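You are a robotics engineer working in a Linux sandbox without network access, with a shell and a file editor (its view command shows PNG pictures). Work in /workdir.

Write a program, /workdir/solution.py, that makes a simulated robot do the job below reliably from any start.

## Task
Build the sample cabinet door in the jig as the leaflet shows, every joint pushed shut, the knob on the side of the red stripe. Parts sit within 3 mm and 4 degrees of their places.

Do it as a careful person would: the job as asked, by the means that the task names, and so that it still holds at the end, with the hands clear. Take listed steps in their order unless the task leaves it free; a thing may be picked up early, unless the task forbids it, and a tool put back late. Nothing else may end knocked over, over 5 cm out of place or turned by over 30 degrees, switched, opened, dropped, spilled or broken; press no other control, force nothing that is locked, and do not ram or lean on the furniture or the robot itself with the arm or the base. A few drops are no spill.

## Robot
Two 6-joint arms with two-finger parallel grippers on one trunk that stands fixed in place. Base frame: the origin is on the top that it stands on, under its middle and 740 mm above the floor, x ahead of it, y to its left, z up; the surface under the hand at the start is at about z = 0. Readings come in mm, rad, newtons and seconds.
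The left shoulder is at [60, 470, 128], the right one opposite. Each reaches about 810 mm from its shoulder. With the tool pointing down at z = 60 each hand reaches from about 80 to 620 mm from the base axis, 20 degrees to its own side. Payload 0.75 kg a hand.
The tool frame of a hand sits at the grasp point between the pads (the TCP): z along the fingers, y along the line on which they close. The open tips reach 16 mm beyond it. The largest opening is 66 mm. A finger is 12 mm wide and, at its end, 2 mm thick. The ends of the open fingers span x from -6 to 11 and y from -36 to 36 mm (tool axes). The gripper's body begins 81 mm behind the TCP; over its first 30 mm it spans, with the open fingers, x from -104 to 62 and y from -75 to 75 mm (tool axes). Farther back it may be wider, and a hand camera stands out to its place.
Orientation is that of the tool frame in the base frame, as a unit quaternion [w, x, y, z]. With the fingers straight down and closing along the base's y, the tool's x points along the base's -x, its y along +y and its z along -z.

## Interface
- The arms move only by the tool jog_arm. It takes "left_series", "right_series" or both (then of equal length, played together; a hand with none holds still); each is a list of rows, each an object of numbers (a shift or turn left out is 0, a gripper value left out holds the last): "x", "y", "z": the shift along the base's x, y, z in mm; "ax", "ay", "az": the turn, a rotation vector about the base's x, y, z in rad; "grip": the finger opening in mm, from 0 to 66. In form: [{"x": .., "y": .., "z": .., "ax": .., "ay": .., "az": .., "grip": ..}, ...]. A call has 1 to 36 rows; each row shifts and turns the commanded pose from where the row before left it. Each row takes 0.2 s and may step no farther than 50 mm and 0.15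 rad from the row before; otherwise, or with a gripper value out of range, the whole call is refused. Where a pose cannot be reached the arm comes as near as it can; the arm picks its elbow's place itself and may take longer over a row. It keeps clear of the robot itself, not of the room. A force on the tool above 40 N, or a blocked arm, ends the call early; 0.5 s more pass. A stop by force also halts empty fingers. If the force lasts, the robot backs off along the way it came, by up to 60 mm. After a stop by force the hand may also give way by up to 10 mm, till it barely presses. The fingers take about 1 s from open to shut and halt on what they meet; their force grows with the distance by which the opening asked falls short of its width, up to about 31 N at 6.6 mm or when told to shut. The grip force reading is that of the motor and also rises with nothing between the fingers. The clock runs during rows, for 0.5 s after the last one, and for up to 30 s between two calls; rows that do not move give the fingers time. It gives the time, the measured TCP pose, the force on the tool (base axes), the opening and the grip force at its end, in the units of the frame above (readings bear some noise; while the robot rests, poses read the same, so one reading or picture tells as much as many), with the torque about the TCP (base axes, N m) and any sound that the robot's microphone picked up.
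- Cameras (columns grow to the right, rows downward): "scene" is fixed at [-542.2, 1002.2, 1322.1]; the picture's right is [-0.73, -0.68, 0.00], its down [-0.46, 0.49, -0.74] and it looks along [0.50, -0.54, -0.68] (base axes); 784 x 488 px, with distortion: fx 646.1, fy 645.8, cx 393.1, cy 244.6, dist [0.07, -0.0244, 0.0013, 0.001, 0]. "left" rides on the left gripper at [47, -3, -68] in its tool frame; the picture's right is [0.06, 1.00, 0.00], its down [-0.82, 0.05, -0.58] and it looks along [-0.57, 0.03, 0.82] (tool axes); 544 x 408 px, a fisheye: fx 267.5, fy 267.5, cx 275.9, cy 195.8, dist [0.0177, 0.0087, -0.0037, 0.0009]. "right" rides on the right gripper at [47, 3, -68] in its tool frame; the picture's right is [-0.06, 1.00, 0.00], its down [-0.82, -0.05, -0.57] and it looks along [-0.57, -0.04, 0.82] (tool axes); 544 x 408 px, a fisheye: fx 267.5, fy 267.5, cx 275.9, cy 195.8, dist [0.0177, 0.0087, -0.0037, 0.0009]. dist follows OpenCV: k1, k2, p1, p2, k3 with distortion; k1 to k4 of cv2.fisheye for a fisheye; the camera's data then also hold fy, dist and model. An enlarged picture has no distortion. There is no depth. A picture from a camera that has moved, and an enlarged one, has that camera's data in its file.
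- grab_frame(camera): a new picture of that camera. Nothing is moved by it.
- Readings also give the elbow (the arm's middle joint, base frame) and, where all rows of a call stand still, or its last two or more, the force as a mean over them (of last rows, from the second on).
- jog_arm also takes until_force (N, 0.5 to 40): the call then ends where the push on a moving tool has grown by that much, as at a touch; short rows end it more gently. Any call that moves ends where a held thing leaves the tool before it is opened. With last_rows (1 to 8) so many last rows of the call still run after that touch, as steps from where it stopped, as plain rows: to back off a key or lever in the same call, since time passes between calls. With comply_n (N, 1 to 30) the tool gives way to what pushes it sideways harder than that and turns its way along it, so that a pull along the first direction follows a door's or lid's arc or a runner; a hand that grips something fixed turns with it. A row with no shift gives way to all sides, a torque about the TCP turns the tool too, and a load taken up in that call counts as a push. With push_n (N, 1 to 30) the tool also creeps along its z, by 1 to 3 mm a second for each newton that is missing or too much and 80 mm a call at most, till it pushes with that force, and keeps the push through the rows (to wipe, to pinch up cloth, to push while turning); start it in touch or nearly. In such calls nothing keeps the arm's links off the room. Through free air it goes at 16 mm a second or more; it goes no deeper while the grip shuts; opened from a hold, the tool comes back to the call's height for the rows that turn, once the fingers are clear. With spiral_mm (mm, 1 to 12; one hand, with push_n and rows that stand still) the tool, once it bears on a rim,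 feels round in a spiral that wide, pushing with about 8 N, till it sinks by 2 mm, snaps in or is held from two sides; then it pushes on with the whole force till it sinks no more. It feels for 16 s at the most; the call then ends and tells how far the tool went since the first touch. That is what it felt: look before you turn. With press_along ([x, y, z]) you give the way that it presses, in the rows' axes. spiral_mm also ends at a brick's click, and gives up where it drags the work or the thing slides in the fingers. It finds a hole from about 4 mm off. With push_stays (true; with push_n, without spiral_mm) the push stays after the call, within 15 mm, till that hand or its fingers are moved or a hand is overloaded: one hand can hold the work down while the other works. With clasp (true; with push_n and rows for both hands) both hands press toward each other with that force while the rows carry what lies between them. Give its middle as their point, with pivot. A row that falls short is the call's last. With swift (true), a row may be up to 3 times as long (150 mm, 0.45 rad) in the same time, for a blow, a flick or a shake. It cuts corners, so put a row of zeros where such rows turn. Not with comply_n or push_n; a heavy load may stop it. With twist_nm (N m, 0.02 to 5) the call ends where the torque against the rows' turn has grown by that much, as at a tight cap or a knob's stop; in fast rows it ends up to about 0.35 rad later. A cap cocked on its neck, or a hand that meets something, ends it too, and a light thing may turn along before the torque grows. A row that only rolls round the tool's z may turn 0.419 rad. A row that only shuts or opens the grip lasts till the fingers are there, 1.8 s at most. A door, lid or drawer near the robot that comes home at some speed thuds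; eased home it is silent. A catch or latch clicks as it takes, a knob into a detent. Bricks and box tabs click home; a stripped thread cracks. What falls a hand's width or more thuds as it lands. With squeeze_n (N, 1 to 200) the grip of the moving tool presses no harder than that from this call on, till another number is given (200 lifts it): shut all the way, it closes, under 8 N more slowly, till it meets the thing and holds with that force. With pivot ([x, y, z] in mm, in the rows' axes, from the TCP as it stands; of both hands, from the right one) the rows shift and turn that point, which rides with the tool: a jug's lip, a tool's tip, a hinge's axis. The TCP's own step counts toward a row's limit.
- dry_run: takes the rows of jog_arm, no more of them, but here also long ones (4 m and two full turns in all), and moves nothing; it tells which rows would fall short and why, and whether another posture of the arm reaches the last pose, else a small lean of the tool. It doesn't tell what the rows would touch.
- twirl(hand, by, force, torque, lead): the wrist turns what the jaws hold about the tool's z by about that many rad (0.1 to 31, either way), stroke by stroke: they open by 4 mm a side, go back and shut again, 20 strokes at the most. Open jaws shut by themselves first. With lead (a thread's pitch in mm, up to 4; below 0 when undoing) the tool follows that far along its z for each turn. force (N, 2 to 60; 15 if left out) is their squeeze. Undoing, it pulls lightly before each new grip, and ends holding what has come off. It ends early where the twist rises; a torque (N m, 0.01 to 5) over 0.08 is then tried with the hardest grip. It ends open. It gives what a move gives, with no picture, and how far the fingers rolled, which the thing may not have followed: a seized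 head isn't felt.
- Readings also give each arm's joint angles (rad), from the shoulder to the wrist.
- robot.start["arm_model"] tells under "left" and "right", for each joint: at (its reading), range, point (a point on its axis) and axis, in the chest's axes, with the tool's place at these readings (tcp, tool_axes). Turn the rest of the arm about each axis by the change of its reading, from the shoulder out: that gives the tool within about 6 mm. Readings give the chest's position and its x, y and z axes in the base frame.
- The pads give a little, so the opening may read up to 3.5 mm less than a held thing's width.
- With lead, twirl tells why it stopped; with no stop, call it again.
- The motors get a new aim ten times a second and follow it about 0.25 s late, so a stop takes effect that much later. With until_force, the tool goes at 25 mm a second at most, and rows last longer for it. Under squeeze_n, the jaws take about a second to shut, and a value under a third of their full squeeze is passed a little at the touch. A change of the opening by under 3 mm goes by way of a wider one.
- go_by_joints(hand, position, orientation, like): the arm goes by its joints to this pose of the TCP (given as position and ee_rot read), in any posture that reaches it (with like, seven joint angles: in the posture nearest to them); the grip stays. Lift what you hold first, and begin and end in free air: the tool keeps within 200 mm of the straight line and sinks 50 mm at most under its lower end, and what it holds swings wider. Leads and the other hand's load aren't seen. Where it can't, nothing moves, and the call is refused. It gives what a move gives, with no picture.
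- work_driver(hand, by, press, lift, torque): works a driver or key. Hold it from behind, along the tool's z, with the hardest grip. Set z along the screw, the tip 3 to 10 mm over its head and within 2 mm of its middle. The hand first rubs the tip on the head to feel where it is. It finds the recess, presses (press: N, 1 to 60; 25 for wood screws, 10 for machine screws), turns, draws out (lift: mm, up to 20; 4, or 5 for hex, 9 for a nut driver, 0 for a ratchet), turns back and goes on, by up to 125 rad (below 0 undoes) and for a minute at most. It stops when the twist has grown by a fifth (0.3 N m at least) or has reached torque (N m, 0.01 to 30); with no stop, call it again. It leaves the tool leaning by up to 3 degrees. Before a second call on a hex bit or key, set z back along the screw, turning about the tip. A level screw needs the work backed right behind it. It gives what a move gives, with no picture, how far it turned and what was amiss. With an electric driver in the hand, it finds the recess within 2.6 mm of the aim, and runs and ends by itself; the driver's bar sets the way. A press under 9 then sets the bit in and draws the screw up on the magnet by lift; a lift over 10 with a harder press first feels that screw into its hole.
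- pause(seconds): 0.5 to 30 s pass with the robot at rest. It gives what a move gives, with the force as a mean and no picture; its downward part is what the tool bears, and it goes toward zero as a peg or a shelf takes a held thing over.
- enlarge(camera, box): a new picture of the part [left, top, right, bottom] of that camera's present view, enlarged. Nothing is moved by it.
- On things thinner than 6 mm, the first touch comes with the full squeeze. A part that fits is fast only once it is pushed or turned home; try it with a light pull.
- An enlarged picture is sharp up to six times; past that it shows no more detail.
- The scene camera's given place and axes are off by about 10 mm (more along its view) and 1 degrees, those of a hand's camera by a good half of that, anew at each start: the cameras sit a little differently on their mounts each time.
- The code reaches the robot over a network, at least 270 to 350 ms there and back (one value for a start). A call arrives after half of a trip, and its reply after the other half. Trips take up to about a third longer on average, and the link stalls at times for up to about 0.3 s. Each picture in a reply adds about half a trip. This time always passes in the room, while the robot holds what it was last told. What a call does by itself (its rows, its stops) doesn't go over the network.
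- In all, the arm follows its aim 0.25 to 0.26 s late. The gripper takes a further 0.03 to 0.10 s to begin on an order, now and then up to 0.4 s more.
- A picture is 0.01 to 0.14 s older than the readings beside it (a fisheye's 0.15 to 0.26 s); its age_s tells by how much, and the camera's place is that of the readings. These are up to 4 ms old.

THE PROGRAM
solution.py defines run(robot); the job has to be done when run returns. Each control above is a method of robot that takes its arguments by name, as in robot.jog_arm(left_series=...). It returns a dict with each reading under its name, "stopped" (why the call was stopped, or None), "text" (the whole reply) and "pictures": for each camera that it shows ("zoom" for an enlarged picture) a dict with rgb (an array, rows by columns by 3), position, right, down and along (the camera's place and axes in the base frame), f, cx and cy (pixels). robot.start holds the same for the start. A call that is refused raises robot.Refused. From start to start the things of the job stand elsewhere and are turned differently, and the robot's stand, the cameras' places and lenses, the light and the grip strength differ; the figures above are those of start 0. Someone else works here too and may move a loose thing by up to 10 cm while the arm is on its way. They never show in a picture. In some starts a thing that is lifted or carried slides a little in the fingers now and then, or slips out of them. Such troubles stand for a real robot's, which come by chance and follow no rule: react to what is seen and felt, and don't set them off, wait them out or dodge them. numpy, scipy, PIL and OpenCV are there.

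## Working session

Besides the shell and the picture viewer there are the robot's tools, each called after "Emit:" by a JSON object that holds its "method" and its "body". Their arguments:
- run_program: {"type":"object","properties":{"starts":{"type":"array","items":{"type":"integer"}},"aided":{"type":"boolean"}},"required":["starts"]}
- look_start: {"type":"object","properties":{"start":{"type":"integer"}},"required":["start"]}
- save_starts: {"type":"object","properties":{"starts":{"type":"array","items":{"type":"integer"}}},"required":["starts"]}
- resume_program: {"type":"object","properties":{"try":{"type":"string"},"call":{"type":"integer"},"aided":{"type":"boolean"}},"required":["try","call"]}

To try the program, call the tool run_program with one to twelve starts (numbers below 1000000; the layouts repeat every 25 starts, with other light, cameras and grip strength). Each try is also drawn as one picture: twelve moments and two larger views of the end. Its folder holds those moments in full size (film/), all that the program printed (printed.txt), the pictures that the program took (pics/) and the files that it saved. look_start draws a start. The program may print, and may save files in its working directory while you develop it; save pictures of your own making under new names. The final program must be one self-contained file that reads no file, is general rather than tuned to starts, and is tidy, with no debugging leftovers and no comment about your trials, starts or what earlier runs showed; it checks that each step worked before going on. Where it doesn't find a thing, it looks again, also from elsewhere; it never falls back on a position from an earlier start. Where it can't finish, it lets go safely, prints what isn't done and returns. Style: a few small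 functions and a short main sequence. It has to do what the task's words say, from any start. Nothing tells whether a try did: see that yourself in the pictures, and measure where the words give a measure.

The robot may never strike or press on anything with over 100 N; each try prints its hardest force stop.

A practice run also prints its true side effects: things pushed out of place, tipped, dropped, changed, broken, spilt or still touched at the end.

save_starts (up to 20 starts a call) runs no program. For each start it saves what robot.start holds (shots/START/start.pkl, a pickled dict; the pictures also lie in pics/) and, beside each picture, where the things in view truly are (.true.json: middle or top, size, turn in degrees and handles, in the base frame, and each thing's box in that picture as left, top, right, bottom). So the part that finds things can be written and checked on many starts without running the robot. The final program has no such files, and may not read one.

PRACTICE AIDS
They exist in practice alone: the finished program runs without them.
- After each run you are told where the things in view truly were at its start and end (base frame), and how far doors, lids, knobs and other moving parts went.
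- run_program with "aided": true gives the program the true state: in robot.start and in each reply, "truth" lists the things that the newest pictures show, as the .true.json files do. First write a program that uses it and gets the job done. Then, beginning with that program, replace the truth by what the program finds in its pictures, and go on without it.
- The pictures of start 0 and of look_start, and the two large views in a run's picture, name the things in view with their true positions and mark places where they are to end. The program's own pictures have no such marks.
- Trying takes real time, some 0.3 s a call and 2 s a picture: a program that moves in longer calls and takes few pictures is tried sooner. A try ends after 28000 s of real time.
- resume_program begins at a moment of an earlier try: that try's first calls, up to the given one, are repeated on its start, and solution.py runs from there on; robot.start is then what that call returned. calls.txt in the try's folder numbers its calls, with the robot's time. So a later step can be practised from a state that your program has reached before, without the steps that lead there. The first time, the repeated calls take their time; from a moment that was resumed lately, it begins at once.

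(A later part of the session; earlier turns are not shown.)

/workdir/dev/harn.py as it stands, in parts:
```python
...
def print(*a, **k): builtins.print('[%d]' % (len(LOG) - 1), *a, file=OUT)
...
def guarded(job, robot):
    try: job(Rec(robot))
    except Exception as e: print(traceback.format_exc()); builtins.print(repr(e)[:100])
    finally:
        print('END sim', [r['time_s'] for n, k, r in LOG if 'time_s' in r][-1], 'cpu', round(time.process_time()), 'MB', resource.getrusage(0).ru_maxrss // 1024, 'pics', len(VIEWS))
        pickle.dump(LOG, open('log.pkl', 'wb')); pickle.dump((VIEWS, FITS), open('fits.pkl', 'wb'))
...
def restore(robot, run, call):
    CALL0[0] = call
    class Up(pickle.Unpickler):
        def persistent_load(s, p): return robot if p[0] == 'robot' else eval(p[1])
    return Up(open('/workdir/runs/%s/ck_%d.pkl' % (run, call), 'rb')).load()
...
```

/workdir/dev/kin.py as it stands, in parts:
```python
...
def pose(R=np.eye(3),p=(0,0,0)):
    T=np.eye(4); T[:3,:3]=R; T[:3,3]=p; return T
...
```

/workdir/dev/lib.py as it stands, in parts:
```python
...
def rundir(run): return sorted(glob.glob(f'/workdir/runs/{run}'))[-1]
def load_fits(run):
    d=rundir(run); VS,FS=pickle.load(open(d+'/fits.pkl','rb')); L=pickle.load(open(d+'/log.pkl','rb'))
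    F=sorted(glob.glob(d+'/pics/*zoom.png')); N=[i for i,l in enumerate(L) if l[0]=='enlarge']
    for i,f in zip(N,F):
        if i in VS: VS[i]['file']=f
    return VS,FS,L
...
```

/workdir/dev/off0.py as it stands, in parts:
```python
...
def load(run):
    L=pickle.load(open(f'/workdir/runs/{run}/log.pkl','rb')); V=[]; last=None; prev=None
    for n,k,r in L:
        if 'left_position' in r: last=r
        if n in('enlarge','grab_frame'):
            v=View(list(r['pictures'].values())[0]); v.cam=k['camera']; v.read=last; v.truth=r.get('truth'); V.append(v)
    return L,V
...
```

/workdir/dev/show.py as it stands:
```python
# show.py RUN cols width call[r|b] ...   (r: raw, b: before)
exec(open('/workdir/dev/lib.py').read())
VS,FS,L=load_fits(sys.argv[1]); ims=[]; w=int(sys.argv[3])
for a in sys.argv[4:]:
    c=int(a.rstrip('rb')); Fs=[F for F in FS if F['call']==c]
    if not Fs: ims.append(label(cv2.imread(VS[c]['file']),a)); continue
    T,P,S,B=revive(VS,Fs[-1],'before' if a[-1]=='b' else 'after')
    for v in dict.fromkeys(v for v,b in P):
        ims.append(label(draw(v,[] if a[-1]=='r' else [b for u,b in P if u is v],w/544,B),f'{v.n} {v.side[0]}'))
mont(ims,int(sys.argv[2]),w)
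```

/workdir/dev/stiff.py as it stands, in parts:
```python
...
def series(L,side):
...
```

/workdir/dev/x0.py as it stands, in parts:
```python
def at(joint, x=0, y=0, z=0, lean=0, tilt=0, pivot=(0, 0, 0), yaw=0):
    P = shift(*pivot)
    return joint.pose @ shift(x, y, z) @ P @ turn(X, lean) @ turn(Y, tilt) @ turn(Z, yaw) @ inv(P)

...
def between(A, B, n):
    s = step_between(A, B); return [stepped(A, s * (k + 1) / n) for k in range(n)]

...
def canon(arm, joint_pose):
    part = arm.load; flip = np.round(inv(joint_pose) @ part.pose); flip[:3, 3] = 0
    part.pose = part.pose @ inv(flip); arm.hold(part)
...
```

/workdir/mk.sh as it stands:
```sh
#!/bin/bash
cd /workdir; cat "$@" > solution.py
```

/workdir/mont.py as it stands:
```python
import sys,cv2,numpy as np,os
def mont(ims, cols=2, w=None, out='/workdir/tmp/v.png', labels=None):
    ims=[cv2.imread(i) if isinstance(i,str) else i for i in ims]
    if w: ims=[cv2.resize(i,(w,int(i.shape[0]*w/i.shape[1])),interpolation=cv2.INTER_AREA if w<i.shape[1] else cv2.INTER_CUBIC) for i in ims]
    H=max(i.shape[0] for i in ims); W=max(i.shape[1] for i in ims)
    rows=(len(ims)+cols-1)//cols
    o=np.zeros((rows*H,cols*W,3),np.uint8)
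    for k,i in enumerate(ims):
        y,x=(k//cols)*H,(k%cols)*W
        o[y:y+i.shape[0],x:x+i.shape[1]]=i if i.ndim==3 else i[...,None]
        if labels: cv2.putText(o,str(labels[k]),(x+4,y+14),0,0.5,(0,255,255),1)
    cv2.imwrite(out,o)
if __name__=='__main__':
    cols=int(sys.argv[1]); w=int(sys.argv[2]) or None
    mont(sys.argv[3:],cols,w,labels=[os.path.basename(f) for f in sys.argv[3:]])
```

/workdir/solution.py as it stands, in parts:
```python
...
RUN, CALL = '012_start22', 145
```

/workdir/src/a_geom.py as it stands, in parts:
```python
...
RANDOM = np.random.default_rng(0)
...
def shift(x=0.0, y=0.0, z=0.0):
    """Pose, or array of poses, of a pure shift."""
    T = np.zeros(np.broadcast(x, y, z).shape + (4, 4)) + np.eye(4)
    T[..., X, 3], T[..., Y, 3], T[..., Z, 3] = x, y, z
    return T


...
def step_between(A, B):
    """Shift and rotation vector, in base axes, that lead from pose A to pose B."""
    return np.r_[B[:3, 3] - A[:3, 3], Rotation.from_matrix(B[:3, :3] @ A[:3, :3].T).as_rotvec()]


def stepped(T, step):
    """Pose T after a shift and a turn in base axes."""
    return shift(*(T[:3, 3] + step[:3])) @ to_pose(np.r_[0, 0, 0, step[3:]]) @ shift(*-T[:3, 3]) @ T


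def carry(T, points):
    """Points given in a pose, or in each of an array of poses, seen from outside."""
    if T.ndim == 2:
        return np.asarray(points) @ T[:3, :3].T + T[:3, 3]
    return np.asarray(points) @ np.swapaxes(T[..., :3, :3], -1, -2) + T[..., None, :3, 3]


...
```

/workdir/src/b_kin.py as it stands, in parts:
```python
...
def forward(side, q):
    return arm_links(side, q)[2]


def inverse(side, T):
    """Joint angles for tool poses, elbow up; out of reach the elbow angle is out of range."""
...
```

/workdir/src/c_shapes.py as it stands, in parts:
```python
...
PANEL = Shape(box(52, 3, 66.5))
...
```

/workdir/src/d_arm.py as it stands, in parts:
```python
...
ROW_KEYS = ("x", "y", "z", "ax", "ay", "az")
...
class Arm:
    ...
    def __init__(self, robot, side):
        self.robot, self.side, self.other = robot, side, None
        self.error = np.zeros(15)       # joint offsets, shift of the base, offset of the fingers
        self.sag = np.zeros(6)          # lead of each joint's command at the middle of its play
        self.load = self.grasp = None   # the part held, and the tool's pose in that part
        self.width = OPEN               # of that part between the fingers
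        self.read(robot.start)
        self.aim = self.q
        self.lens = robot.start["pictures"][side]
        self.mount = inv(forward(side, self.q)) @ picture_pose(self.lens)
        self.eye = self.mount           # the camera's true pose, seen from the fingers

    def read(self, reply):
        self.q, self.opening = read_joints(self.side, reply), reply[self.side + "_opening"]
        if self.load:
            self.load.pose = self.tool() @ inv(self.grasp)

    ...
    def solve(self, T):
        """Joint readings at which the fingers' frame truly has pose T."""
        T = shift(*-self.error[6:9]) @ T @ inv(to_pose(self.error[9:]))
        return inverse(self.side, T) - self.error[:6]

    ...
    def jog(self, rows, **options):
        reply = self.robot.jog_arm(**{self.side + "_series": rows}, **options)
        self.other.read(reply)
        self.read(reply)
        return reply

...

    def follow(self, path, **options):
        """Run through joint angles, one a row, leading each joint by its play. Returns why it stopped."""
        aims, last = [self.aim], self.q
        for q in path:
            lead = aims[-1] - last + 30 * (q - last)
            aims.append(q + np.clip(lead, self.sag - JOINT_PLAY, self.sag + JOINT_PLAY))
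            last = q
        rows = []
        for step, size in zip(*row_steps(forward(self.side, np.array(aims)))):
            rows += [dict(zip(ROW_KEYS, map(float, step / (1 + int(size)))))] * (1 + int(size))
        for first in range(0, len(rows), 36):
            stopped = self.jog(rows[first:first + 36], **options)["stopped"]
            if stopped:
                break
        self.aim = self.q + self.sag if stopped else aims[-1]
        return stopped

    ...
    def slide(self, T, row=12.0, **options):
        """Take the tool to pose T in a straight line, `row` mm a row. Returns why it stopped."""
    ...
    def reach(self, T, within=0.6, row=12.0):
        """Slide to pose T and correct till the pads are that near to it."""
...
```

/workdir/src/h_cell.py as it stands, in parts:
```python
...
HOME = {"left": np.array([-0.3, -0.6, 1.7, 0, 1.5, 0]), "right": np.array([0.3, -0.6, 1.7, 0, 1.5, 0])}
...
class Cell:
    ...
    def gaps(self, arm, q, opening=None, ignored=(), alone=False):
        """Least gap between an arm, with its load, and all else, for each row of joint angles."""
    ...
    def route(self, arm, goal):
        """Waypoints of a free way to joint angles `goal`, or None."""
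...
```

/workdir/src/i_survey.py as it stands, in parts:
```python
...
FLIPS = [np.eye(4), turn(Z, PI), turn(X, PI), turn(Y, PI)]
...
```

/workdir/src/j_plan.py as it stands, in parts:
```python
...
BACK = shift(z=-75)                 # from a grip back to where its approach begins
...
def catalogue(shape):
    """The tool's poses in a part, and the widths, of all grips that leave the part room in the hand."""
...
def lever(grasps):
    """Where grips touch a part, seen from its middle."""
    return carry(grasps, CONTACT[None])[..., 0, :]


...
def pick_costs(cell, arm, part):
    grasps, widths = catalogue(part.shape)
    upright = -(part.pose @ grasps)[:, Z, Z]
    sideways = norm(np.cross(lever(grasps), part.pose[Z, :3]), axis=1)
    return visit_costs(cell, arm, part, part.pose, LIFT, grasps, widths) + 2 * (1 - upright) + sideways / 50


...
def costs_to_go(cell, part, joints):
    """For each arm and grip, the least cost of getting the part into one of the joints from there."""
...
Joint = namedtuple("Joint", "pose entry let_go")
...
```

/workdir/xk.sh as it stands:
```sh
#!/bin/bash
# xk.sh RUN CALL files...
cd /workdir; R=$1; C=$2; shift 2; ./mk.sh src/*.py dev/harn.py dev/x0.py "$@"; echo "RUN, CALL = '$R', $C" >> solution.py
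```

```bash
cd /workdir && cut -c1-330 runs/013_start22/out.txt; python3 - <<'E'
import pickle,numpy as np
L=pickle.load(open('/workdir/runs/013_start22/log.pkl','rb'))
for n,k,r in L:
    if 'spiral_mm' in k: print([l for l in r['text'].split('\n') if not l.startswith(('left','right','chest','time'))],[kk for kk in r if not kk.startswith(('left','right','chest'))])
E
```

```text
[0] grasp [[0.97, 0.0, -0.25, -1.71], [0.0, -1.0, 0.0, 1.53], [-0.25, -0.0, -0.97, 24.45], [0.0, 0.0, 0.0, 1.0]]
[1]      slip [ 0.4  0.   0.3 -0.   0.2  0. ] 0.26
[3] spiral 0 2.5 [ 0.1  2.6 20.7 -0.2 -0.   0. ]
[4]     s [-1.   1.2 12.6  1.3  1.6  0.9] [ 3. -1. 14.] 18  ["right joints allow a turn about the tool's z of: [3.491, -2.443]", 'the right tool went since the first touch: [-3.9, -2.8, -4.3]']
[5] STOP stopped in row 2 (right hand): it sank and bears again, or is held from two sides; the commanded pose is now the measured one
[5]     s [-11.   -2.    2.7   1.    3.1   0.4] [0. 1. 3.] 12 stopped in row 2 (right hand): it sank and bears again, or is held from two sides; the commanded pose is now the measured one ["right joints allow a turn about the tool's z of: [3.491, -2.443]", 'the right tool went since the first touch: [-2.9, 9.3, -9.7]', 'stopped 
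[7]      slip [ 0.8  0.  -0.5  0.  -0.1 -0. ] 0.25
[12] spiral 2.5 -2 [ 3.  -3.3 20.9  0.1 -0.   0.3]
[13] STOP stopped in row 2 (right hand): it sank and bears again, or is held from two sides; the commanded pose is now the measured one
[13]     s [-10.   -2.7  -5.7   1.4   3.1  -0.1] [1. 2. 2.] 14 stopped in row 2 (right hand): it sank and bears again, or is held from two sides; the commanded pose is now the measured one ["right joints allow a turn about the tool's z of: [3.491, -2.443]", 'the right tool went since the first touch: [-1.9, 8.1, -5.8]', 'stopped
[15]      slip [-2.  -0.  -2.2 -0.   0.2  0. ] 0.3
[20] spiral -2.5 1.5 [-3.4  2.5 21.9  0.2  0.2 -0.1]
[21] STOP stopped in row 2 (right hand): it sank and bears again, or is held from two sides; the commanded pose is now the measured one
[21]     s [-14.9  -1.9 -11.8   1.5   4.6  -0.3] [1. 3. 3.] 16 stopped in row 2 (right hand): it sank and bears again, or is held from two sides; the commanded pose is now the measured one ["right joints allow a turn about the tool's z of: [3.491, -2.443]", 'the right tool went since the first touch: [-1.6, 8.2, -6.0]', 'stopped
[23]      slip [ 0.1 -0.   0.2  0.  -1.5 -0. ] 0.28
[27] spiral 0 -2.5 [ 0.1 -1.6 20.7  0.2  0.   0.1]
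[28] STOP stopped in row 2 (right hand): it sank and bears again, or is held from two sides; the commanded pose is now the measured one
[28]     s [ -7.5  -1.7 -16.8   1.9   4.   -0.2] [2. 4. 3.] 15 stopped in row 2 (right hand): it sank and bears again, or is held from two sides; the commanded pose is now the measured one ["right joints allow a turn about the tool's z of: [3.491, -2.443]", 'the right tool went since the first touch: [-0.7, 4.9, -6.7]', 'stopped
[30]      slip [-0.4  0.  -1.7 -0.   0.3  0. ] 0.24
[34] spiral 2 1 [ 2.1  1.7 21.2 -0.  -0.1 -0. ]
[35] STOP stopped in row 2 (right hand): it sank and bears again, or is held from two sides; the commanded pose is now the measured one
[35]     s [ -3.5   1.6 -32.3   1.7   3.3  -0.6] [3. 6. 4.] 9 stopped in row 2 (right hand): it sank and bears again, or is held from two sides; the commanded pose is now the measured one ["right joints allow a turn about the tool's z of: [3.491, -2.443]", 'the right tool went since the first touch: [-0.9, 2.8, -18.1]', 'stopped
[37]      slip [ 0.1  0.  -0.1  0.  -1.9 -0. ] 0.16
[39] zig 0 2.5 [ 0.6  2.  19.7 -0.2  0.  -0.1]
[40]     z0 [-2.1  3.7 11.1  0.   0.5 -0.2] [1. 3. 6.] 2  
[41]     zy [ -1.9   4.  -38.1   0.6   0.7  -0.1] [-1. -3.  6.] 8  
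[43]      slip [ 0.2  0.  -0.4  0.  -0.6 -0. ] 0.18
[46] zig 2.5 -2 [ 2.8 -2.  20.6  0.3 -0.   0.1]
[47]     z0 [ 0.5 -0.4 14.3  0.8  0.8 -0.1] [3. 4. 6.] 2  
[48]     zy [ -1.   -2.2 -39.    1.2   1.4  -0.1] [-1.  1.  8.] 8  
[50]      slip [ 1.   0.  -1.1  0.  -1.1 -0. ] 0.13
[54] zig -2.5 1.5 [-2.9  2.3 20.6  0.   0.3 -0.2]
[55]     z0 [-4.2  2.5 10.5  0.3  0.5 -0.1] [2. 3. 5.] 2  
[56]     zy [ -5.1   0.6 -42.6   0.7   0.7   0. ] [-2. -3.  4.] 8  
[58]      slip [-0.3 -0.  -0.2  0.  -0.8 -0. ] 0.18
[63] zig 0 -2.5 [-0.2 -1.9 22.5  0.6  0.1  0.1]
[64]     z0 [-2.9 -0.3 14.7  1.   0.7 -0.1] [2. 3. 7.] 2  
[65]     zy [ -3.7  -3.3 -44.1   1.1   1.3  -0.1] [-1.  0.  7.] 8  
[67]      slip [ 0.9  0.   0.4  0.  -1.3 -0. ] 0.2
[70] zig 2 1 [ 2.3  0.9 21.   0.2  0.3  0.1]
[71]     z0 [-0.8  2.6 11.4  0.4  0.6 -0.1] [2. 2. 5.] 2  
[72]     zy [ -1.6  -1.7 -45.9   0.6   1.1  -0. ] [-4. -3.  6.] 8  
[74]      slip [-0.3 -0.   0.8 -0.   1.7  0. ] 0.18
[74] END sim 570.1 cpu 1 MB 378 pics 11
['the right tool went since the first touch: [-3.9, -2.8, -4.3]'] ['stopped', 'text', 'time_s', 'the right tool went since the first touch', 'truth', 'pictures']
['the right tool went since the first touch: [-2.9, 9.3, -9.7]', 'stopped in row 2 (right hand): it sank and bears again, or is held from two sides; the commanded pose is now the measured one'] ['stopped', 'text', 'time_s', 'the right tool went since the first touch', 'stopped in row 2 (right hand)', 'truth', 'pictures']
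['the right tool went since the first touch: [-1.9, 8.1, -5.8]', 'stopped in row 2 (right hand): it sank and bears again, or is held from two sides; the commanded pose is now the measured one'] ['stopped', 'text', 'time_s', 'the right tool went since the first touch', 'stopped in row 2 (right hand)', 'truth', 'pictures']
['the right tool went since the first touch: [-1.6, 8.2, -6.0]', 'stopped in row 2 (right hand): it sank and bears again, or is held from two sides; the commanded pose is now the measured one'] ['stopped', 'text', 'time_s', 'the right tool went since the first touch', 'stopped in row 2 (right hand)', 'truth', 'pictures']
['the right tool went since the first touch: [-0.7, 4.9, -6.7]', 'stopped in row 2 (right hand): it sank and bears again, or is held from two sides; the commanded pose is now the measured one'] ['stopped', 'text', 'time_s', 'the right tool went since the first touch', 'stopped in row 2 (right hand)', 'truth', 'pictures']
['the right tool went since the first touch: [-0.9, 2.8, -18.1]', 'stopped in row 2 (right hand): it sank and bears again, or is held from two sides; the commanded pose is now the measured one'] ['stopped', 'text', 'time_s', 'the right tool went since the first touch', 'stopped in row 2 (right hand)', 'truth', 'pictures']
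```

```bash
cd /workdir && python3 dev/show.py 013_start22 4 380 1 7 15 23 30 37 43 74 && cp tmp/v.png tmp/v1.png && python3 dev/show.py 012_start22 5 304 137 145 && python3 -c "
import cv2,numpy as np
a,b=cv2.imread('tmp/v1.png'),cv2.imread('tmp/v.png'); cv2.imwrite('tmp/v.png',np.vstack([a,b[:,:a.shape[1]]]))"
```

```text
(no output)
```

View /workdir/tmp/v.png

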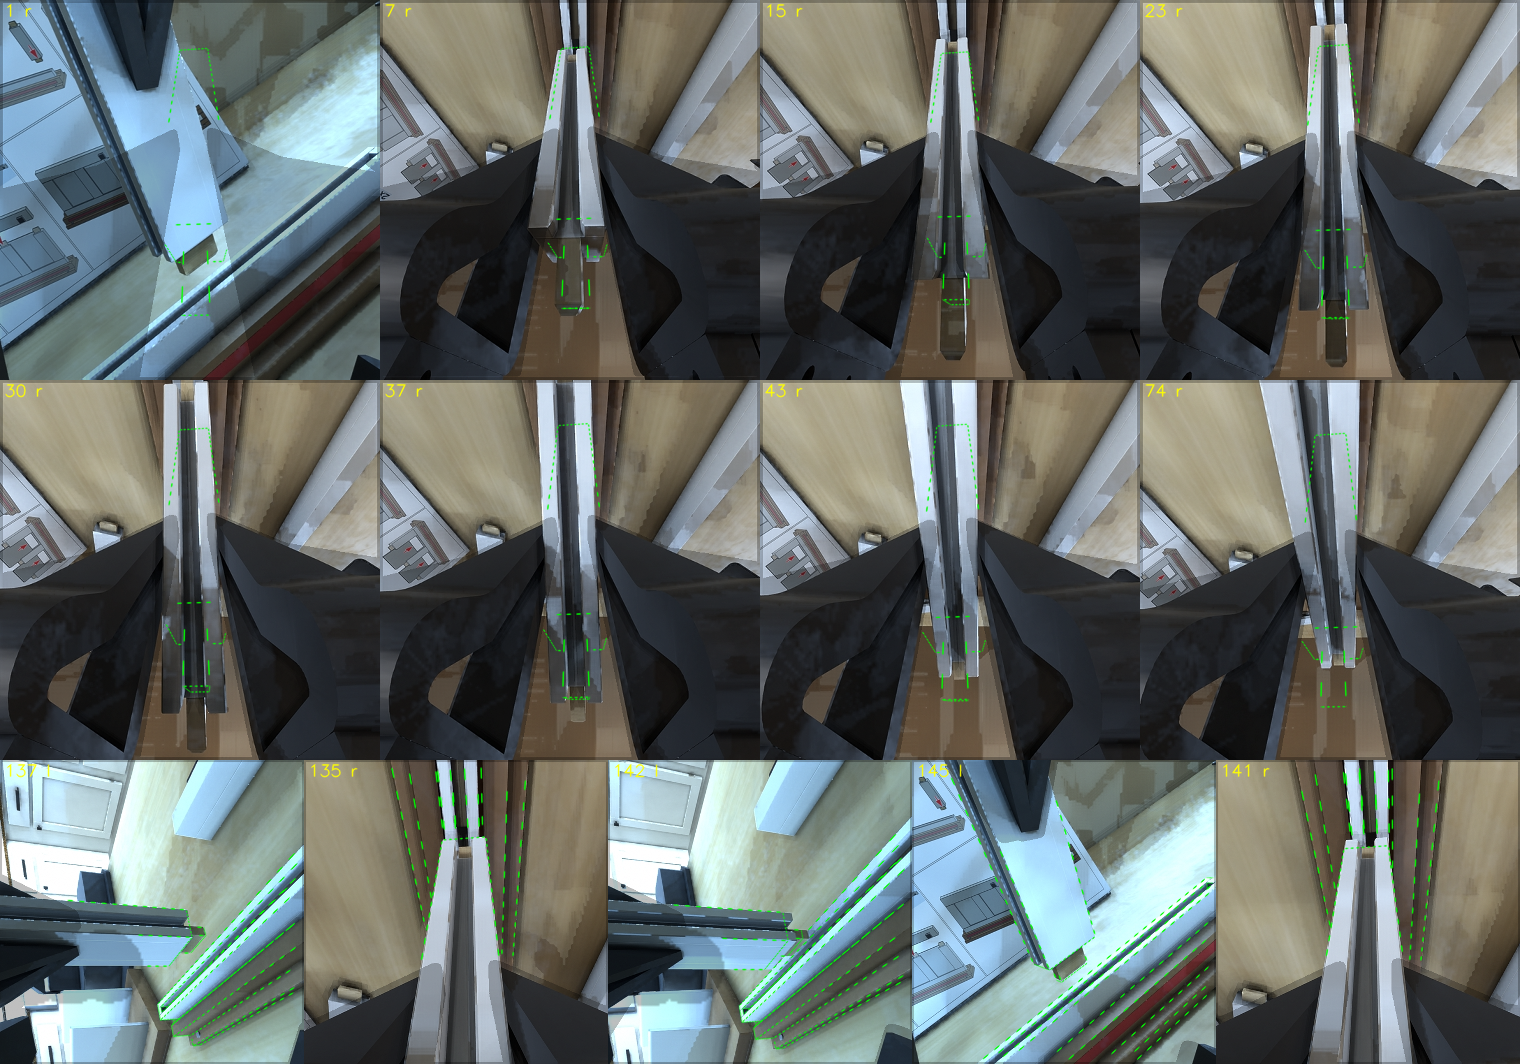

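```bash
cd /workdir && ls runs/013_start22/pics | head -20; python3 - <<'E'
import cv2,glob,numpy as np
from mont import mont
F=sorted(glob.glob('runs/013_start22/pics/*zoom.png'))
g=lambda im:np.uint8(255*np.clip(im/np.percentile(im,97),0,1)**.7)
a=g(cv2.imread(F[2])[360:544,180:364]); b=g(cv2.imread(F[3])[360:544,180:364]); c=g(cv2.imread(F[0])[310:430,220:340])
mont([a,b,c],3,500)
E
```

```text
178_zoom.json
178_zoom.png
179_zoom.json
179_zoom.png
187_zoom.json
187_zoom.png
196_zoom.json
196_zoom.png
205_zoom.json
205_zoom.png
213_zoom.json
213_zoom.png
220_zoom.json
220_zoom.png
227_zoom.json
227_zoom.png
234_zoom.json
234_zoom.png
243_zoom.json
243_zoom.png
```

View /workdir/tmp/v.png

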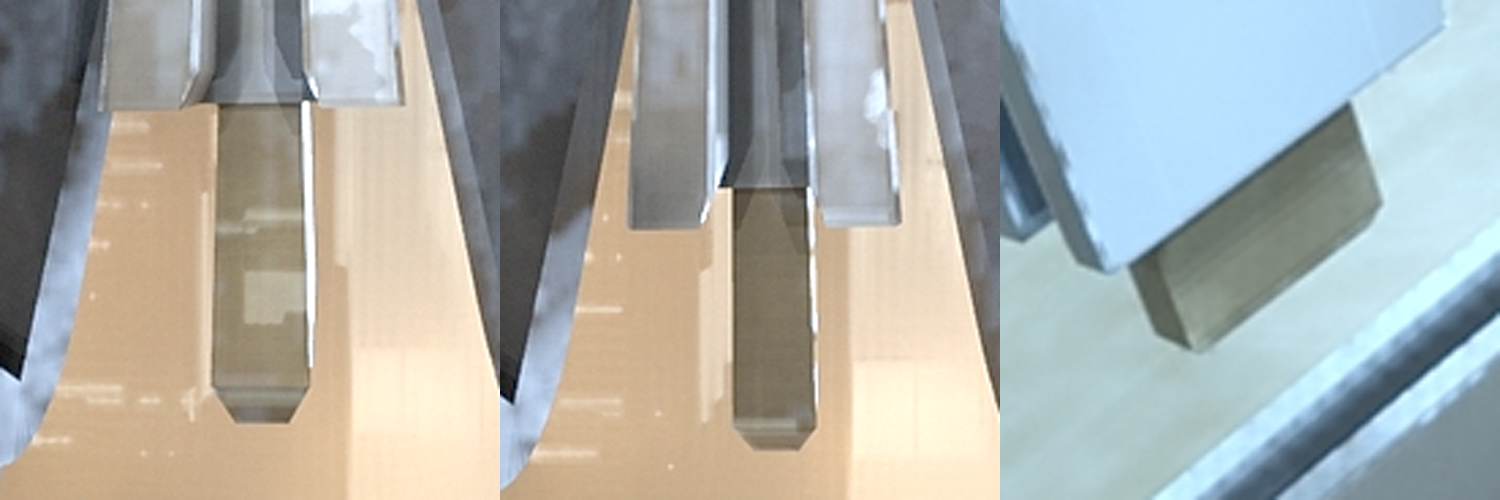

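```bash
cd /workdir
sed -i "s/    for i,f in zip(N,F):/    for i,f in zip(N,F[len(F)-len(N):]):/" dev/lib.py
cat > tmp/a.py <<'E'
__name__='x'
exec(open('/workdir/dev/stiff.py').read())
W,H=260,230; rows=[]
for run,lo in (('012_start13',153),('012_start22',145)):
    L=pickle.load(open(rundir(run)+'/log.pkl','rb')); S=[s for s in series(L,'right') if s[0]>lo]; ims=[]
    for j in range(6):
        im=np.full((H,W,3),255,np.uint8); lag=np.array([s[2][j] for s in S])*1000; m=np.median(lag); sc=(4 if j==1 else 8)
        for a,b in zip(S,S[1:]):
            dq=(b[1]-a[1])[j]*1000; x=W/2+np.sign(dq)*np.sqrt(abs(dq))*20; y=H/2-(b[2][j]*1000-m)*sc
            cv2.circle(im,(int(x),int(y)),2,(0,0,255) if b[4][2]>9 else (0,0,0),-1)
        for k in range(-30,31,5): cv2.line(im,(0,int(H/2-k*sc)),(W,int(H/2-k*sc)),(200,200,200),1)
        cv2.line(im,(W//2,0),(W//2,H),(200,0,0),1); cv2.rectangle(im,(0,0),(W-1,H-1),(0,0,0)); ims.append(im)
    rows+=ims
mont(rows,6)
E
python3 tmp/a.py
```

```text
(no output)
```

View /workdir/tmp/v.png

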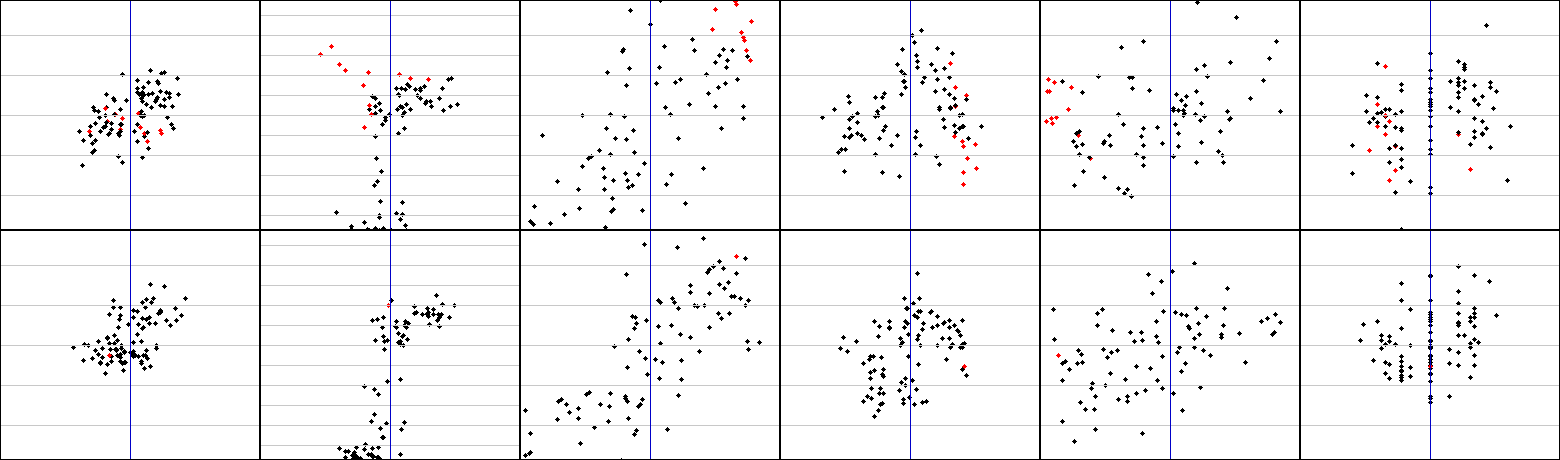

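```bash
cd /workdir && python3 - <<'E'
def sub(f,a,b):
    s=open(f).read(); assert a in s,(f,a); open(f,'w').write(s.replace(a,b))
sub('src/d_arm.py','''    def follow(self, path, **options):
        """Run through joint angles, one a row, leading each joint by its play. Returns why it stopped."""
        aims, last = [self.aim], self.q
''','''    def follow(self, path, onward=False, **options):
        """Run through joint angles, one a row, leading each joint by its play. Returns why it stopped.

        With `onward`, the path goes on from the end of the last one, wherever the arm has got to.
        """
        aims, last = [self.aim], self.goal if onward else self.q
''')
sub('src/d_arm.py','''        self.aim = self.q + self.sag if stopped else aims[-1]
''','''        self.aim, self.goal = (self.q + self.sag, self.q) if stopped else (aims[-1], last)
''')
sub('src/d_arm.py',"        self.aim = self.q\n","        self.aim = self.goal = self.q   # joint angles last commanded, and last wanted\n")
E
cat > dev/x2.py <<'E'
def job(robot):
    cell, door, parts, arm, joint = restore(robot, RUN, CALL)
    joint = Joint(door[0].pose @ shift(z=112), 16, 0); canon(arm, joint.pose); part = arm.load
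    arm.goal = arm.q
    tip = lambda: carry(inv(joint.pose) @ part.pose, [0, 0, -76]) + [0, 0, 76]
    for mode in ('open', 'closed', 'plain') * 3:
        x0 = RANDOM.uniform(-8, 8, 2)
        arm.slide(at(joint, *(x0 + RANDOM.normal(0, 4, 2)), 60) @ arm.grasp)
        arm.reach(at(joint, *x0, 54) @ arm.grasp, 1.5)
        off = np.zeros(2); E = []; arm.goal = arm.q; last = at(joint, *x0, 54)
        for h in np.arange(51, 27, -3.0):
            e = tip()[:2] - x0
            if mode != 'open': off -= 0.6 * e * (abs(e) > 0.25)
            T = at(joint, *(x0 + off), h)
            if mode == 'plain':
                s = step_between(last @ arm.grasp, T @ arm.grasp); arm.jog([dict(zip(ROW_KEYS, map(float, s / 3)))] * 3)
                arm.aim = inverse(arm.side, stepped(forward(arm.side, arm.aim), s))
            else: arm.follow(list(arm.solve(np.array(between(last, T, 3)) @ arm.grasp)), True)
            last = T; E.append(tip() - [*x0, h])
        print(mode, *np.round(E, 1).T, sep='\n    ')
def run(robot): guarded(job, robot)
E
./xk.sh 012_start22 145 dev/x2.py
```

```text
(no output)
```

Emit:
{"method": "resume_program", "body": {"try": "012_start22", "call": 145}}

```text
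start 22: the program ran to its end; ended at 487 s after 96 calls; force stops 0; side effects: sd rail mid is still touched; sd rail mid does not stay where it was left; picture: runs/014_start22/film.png
truly, at the start (base frame, mm): plain stile middle [372.0, -60.0, 20.0], turned -76.0 degrees; knob stile middle [109.0, 72.0, 20.0], turned -95.0 degrees; end rail middle [425.0, 191.0, 10.0], turned 157.0 degrees; end rail middle [370.0, 402.0, 10.0], turned -71.0 degrees; middle rail middle [458.0, 316.0, 10.0], turned -134.0 degrees; door panel middle [195.0, -376.0, 72.0], turned -57.0 degrees; door panel middle [267.0, -329.0, 72.0], turned -57.0 degrees; dome middle [335.0, -539.0, 18.0], turned 180.0 degrees; seedling plug middle [255.0, -539.0, 33.0], turned 10.0 degrees; rail holder middle [275.0, 270.0, 12.0], turned -90.0 degrees; dome middle [335.0, -622.0, 18.0], turned 180.0 degrees; seedling plug middle [255.0, -622.0, 33.0], turned -40.0 degrees; panel holder middle [231.0, -353.0, 13.0], turned -57.0 degrees; plant basket middle [183.0, -543.0, 25.0], turned -90.0 degrees; dome middle [335.0, -705.0, 18.0], turned 180.0 degrees; door leaflet middle [564.0, -20.0, 133.0], turned -90.0 degrees
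truly, at the end (base frame, mm): plain stile middle [260.0, -20.0, 32.0], turned 90.0 degrees; knob stile middle [109.0, 72.0, 20.0], turned -95.0 degrees; end rail middle [425.0, 191.0, 10.0], turned 157.0 degrees; end rail middle [370.0, 402.0, 10.0], turned -71.0 degrees; middle rail middle [263.0, -13.0, 143.0], turned -90.0 degrees; door panel middle [195.0, -376.0, 72.0], turned -57.0 degrees; door panel middle [267.0, -329.0, 72.0], turned -57.0 degrees; rail holder middle [275.0, 270.0, 12.0], turned -90.0 degrees; door leaflet middle [564.0, -20.0, 133.0], turned -90.0 degrees; panel holder middle [231.0, -353.0, 13.0], turned -57.0 degrees
```

```bash
cd /workdir && cat runs/014_start22/out.txt
```

```text
[11] open [-0.8  0.2 -0.3 -0.2 -0.9  0.3 -0.4 -0.3] [ 0.3 -0.2  0.4  0.4  0.7  0.2  0.7  0.6] [1.9 0.9 2.2 1.  1.9 0.3 1.7 1.9]
[21] closed [-1.5 -0.6 -0.1  0.1  0.2  0.7  0.1 -0.2] [ 0.7 -0.1 -0.1 -0.1 -0.3 -0.3  0.1  0.1] [ 1.2  1.7  1.7 -0.4  1.8  0.9  1.7  1.5]
[32] plain [ 0.6  0.1  0.7  0.9  0.1  0.6 -0.1  0.3] [0.4 0.7 0.7 0.6 0.9 0.6 0.3 0.3] [0.9 1.7 1.8 2.3 3.2 3.9 4.8 5.1]
[42] open [-0.5  0.1 -0.   0.   0.2 -0.1 -0.2  0.4] [-0.2 -0.4  0.1  0.1  0.3  0.6  0.6  0.7] [2.  1.7 2.1 2.7 2.1 3.7 3.9 4.3]
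[53] closed [-0.3  0.2  0.2 -0.4  0.4  0.1  0.4 -0.3] [-1.3 -1.6 -0.6 -0.  -0.4  0.1  1.1  0.1] [-0.  -0.5  0.3  1.1 -0.   0.3  0.9  0.2]
[64] plain [ 1.   0.6  0.1  0.3  0.3  0.2 -0.2  0.3] [-1.4 -0.9 -0.6  0.2  0.3  0.4  0.7  0.6] [0.6 1.9 3.9 4.1 4.8 4.8 7.  6.5]
[75] open [ 0.2 -0.7 -0.8 -0.5 -0.3  0.2 -0.8 -0.8] [-0.3 -0.2  0.1 -0.2 -0.4 -0.3  0.3  0.2] [0.6 2.1 3.1 2.1 2.4 2.2 4.  4.5]
[85] closed [-0.   0.3 -0.9 -0.3 -0.3  0.8 -0.3  0.1] [-0.6 -0.6  0.2  0.1  0.1 -0.3  0.1  0.4] [-2.1 -1.8  0.4  1.  -0.7 -0.5  1.7  1.8]
[96] plain [-0.1 -0.1  0.1  0.3  0.  -0.6  0.2  0.6] [ 0.   0.  -0.2 -0.3 -0.3 -0.1 -0.6 -0.4] [1.8 1.8 1.5 0.6 2.1 2.2 1.5 1.5]
[96] END sim 487.1 cpu 1 MB 378 pics 0
```

```bash
cd /workdir && cat >> dev/lib.py <<'E'
def restore(run,call,robot=None):
    class Up(pickle.Unpickler):
        def persistent_load(s,p): return robot if p[0]=='robot' else eval(p[1])
    return Up(open('%s/ck_%d.pkl'%(rundir(run),call),'rb')).load()
E
cat > tmp/a.py <<'E'
exec(open('/workdir/dev/lib.py').read())
for run,c in (('012_start9',68),('012_start13',66)):
    cell,door,parts=restore(run,c); jig=door[0]
    for a in cell.arms: a.q=HOME[a.side].copy(); a.opening=66
    P={n:[p for p in parts if p.name==n] for n in {p.name for p in parts}}
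    P['plain stile'][0].pose=jig.pose@shift(z=32); P['middle rail'][0].pose=jig.pose@shift(z=112)
    for p,x in zip(P['end rail'],(-130,130)): p.pose=jig.pose@shift(x,0,112)
    for k in (0,1):
        old=P['panel'][k].pose; P['panel'][k].pose=jig.pose@shift(65,0,112); part=P['panel'][1-k]
        joints=[Joint(jig.pose@shift(-65,0,112)@f,144,0) for f in FLIPS]
        togo=costs_to_go(cell,part,joints); costs={arm:pick_costs(cell,arm,part)+togo[arm] for arm in cell.arms}
        arm=min(cell.arms,key=lambda a:costs[a].min()); G=catalogue(PANEL)[0][costs[arm].argmin()]; q=arm.solve(part.pose@G@BACK)
        t=time.time(); w=cell.route(arm,q)
        print(run,k,arm.side,costs[arm].min(),q,cell.gaps(arm,np.array([arm.q,q])),w is not None,time.time()-t,lever(G[None]), cell.gaps(arm,np.linspace(arm.q,q,12)).round())
        P['panel'][k].pose=old
E
python3 tmp/a.py; python3 - <<'E'
import pickle
for r in (9,13):
    L=pickle.load(open(f'/workdir/runs/011_start{r}/log.pkl','rb')); print(L[-1][2]['right_joint angles'],L[-1][2]['left_joint angles'],L[-1][2]['right_opening'])
E
```

```text
012_start9 0 right 2.9997079094881576 [ 1.06 -0.04  1.91 -0.15  1.49 -0.55] [102.91  29.  ] False 0.25879859924316406 [[0. 0. 0.]] [103.  95.  87.  79.  78.  81.  83.  73.  54.  35.  16.  29.]
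012_start9 1 right 2.9952327145506077 [ 0.5  -0.17  2.05  0.25  1.13  1.9 ] [102.91  29.  ] True 0.24822068214416504 [[0. 0. 0.]] [103.  98.  93.  87.  82.  78.  80.  72.  53.  34.  22.  29.]
012_start13 0 right 3.447428610136843 [ 0.54 -0.14  2.01 -0.14  1.49 -0.35] [102.91  29.  ] False 0.2511444091796875 [[0. 0. 0.]] [103.  97.  92.  86.  80.  79.  81.  70.  51.  32.  24.  29.]
012_start13 1 right 3.5507890861137312 [ 0.84 -0.21  2.08 -0.07  1.51 -0.06] [102.91  29.  ] False 0.24227571487426758 [[0. 0. 0.]] [103.  97.  92.  86.  80.  77.  79.  68.  50.  32.  18.  29.]
[0.257, -0.595, 0.0, 1.679, 0.04, 1.515, -0.037] [0.291, -0.602, 0.0, 1.698, 0.014, 1.501, -0.012] 65.7
[0.92, 0.461, 0.0, 0.236, 0.136, 2.173, 2.576] [0.44, 0.721, 0.0, 0.602, 1.733, 1.407, 3.054] 65.7
```

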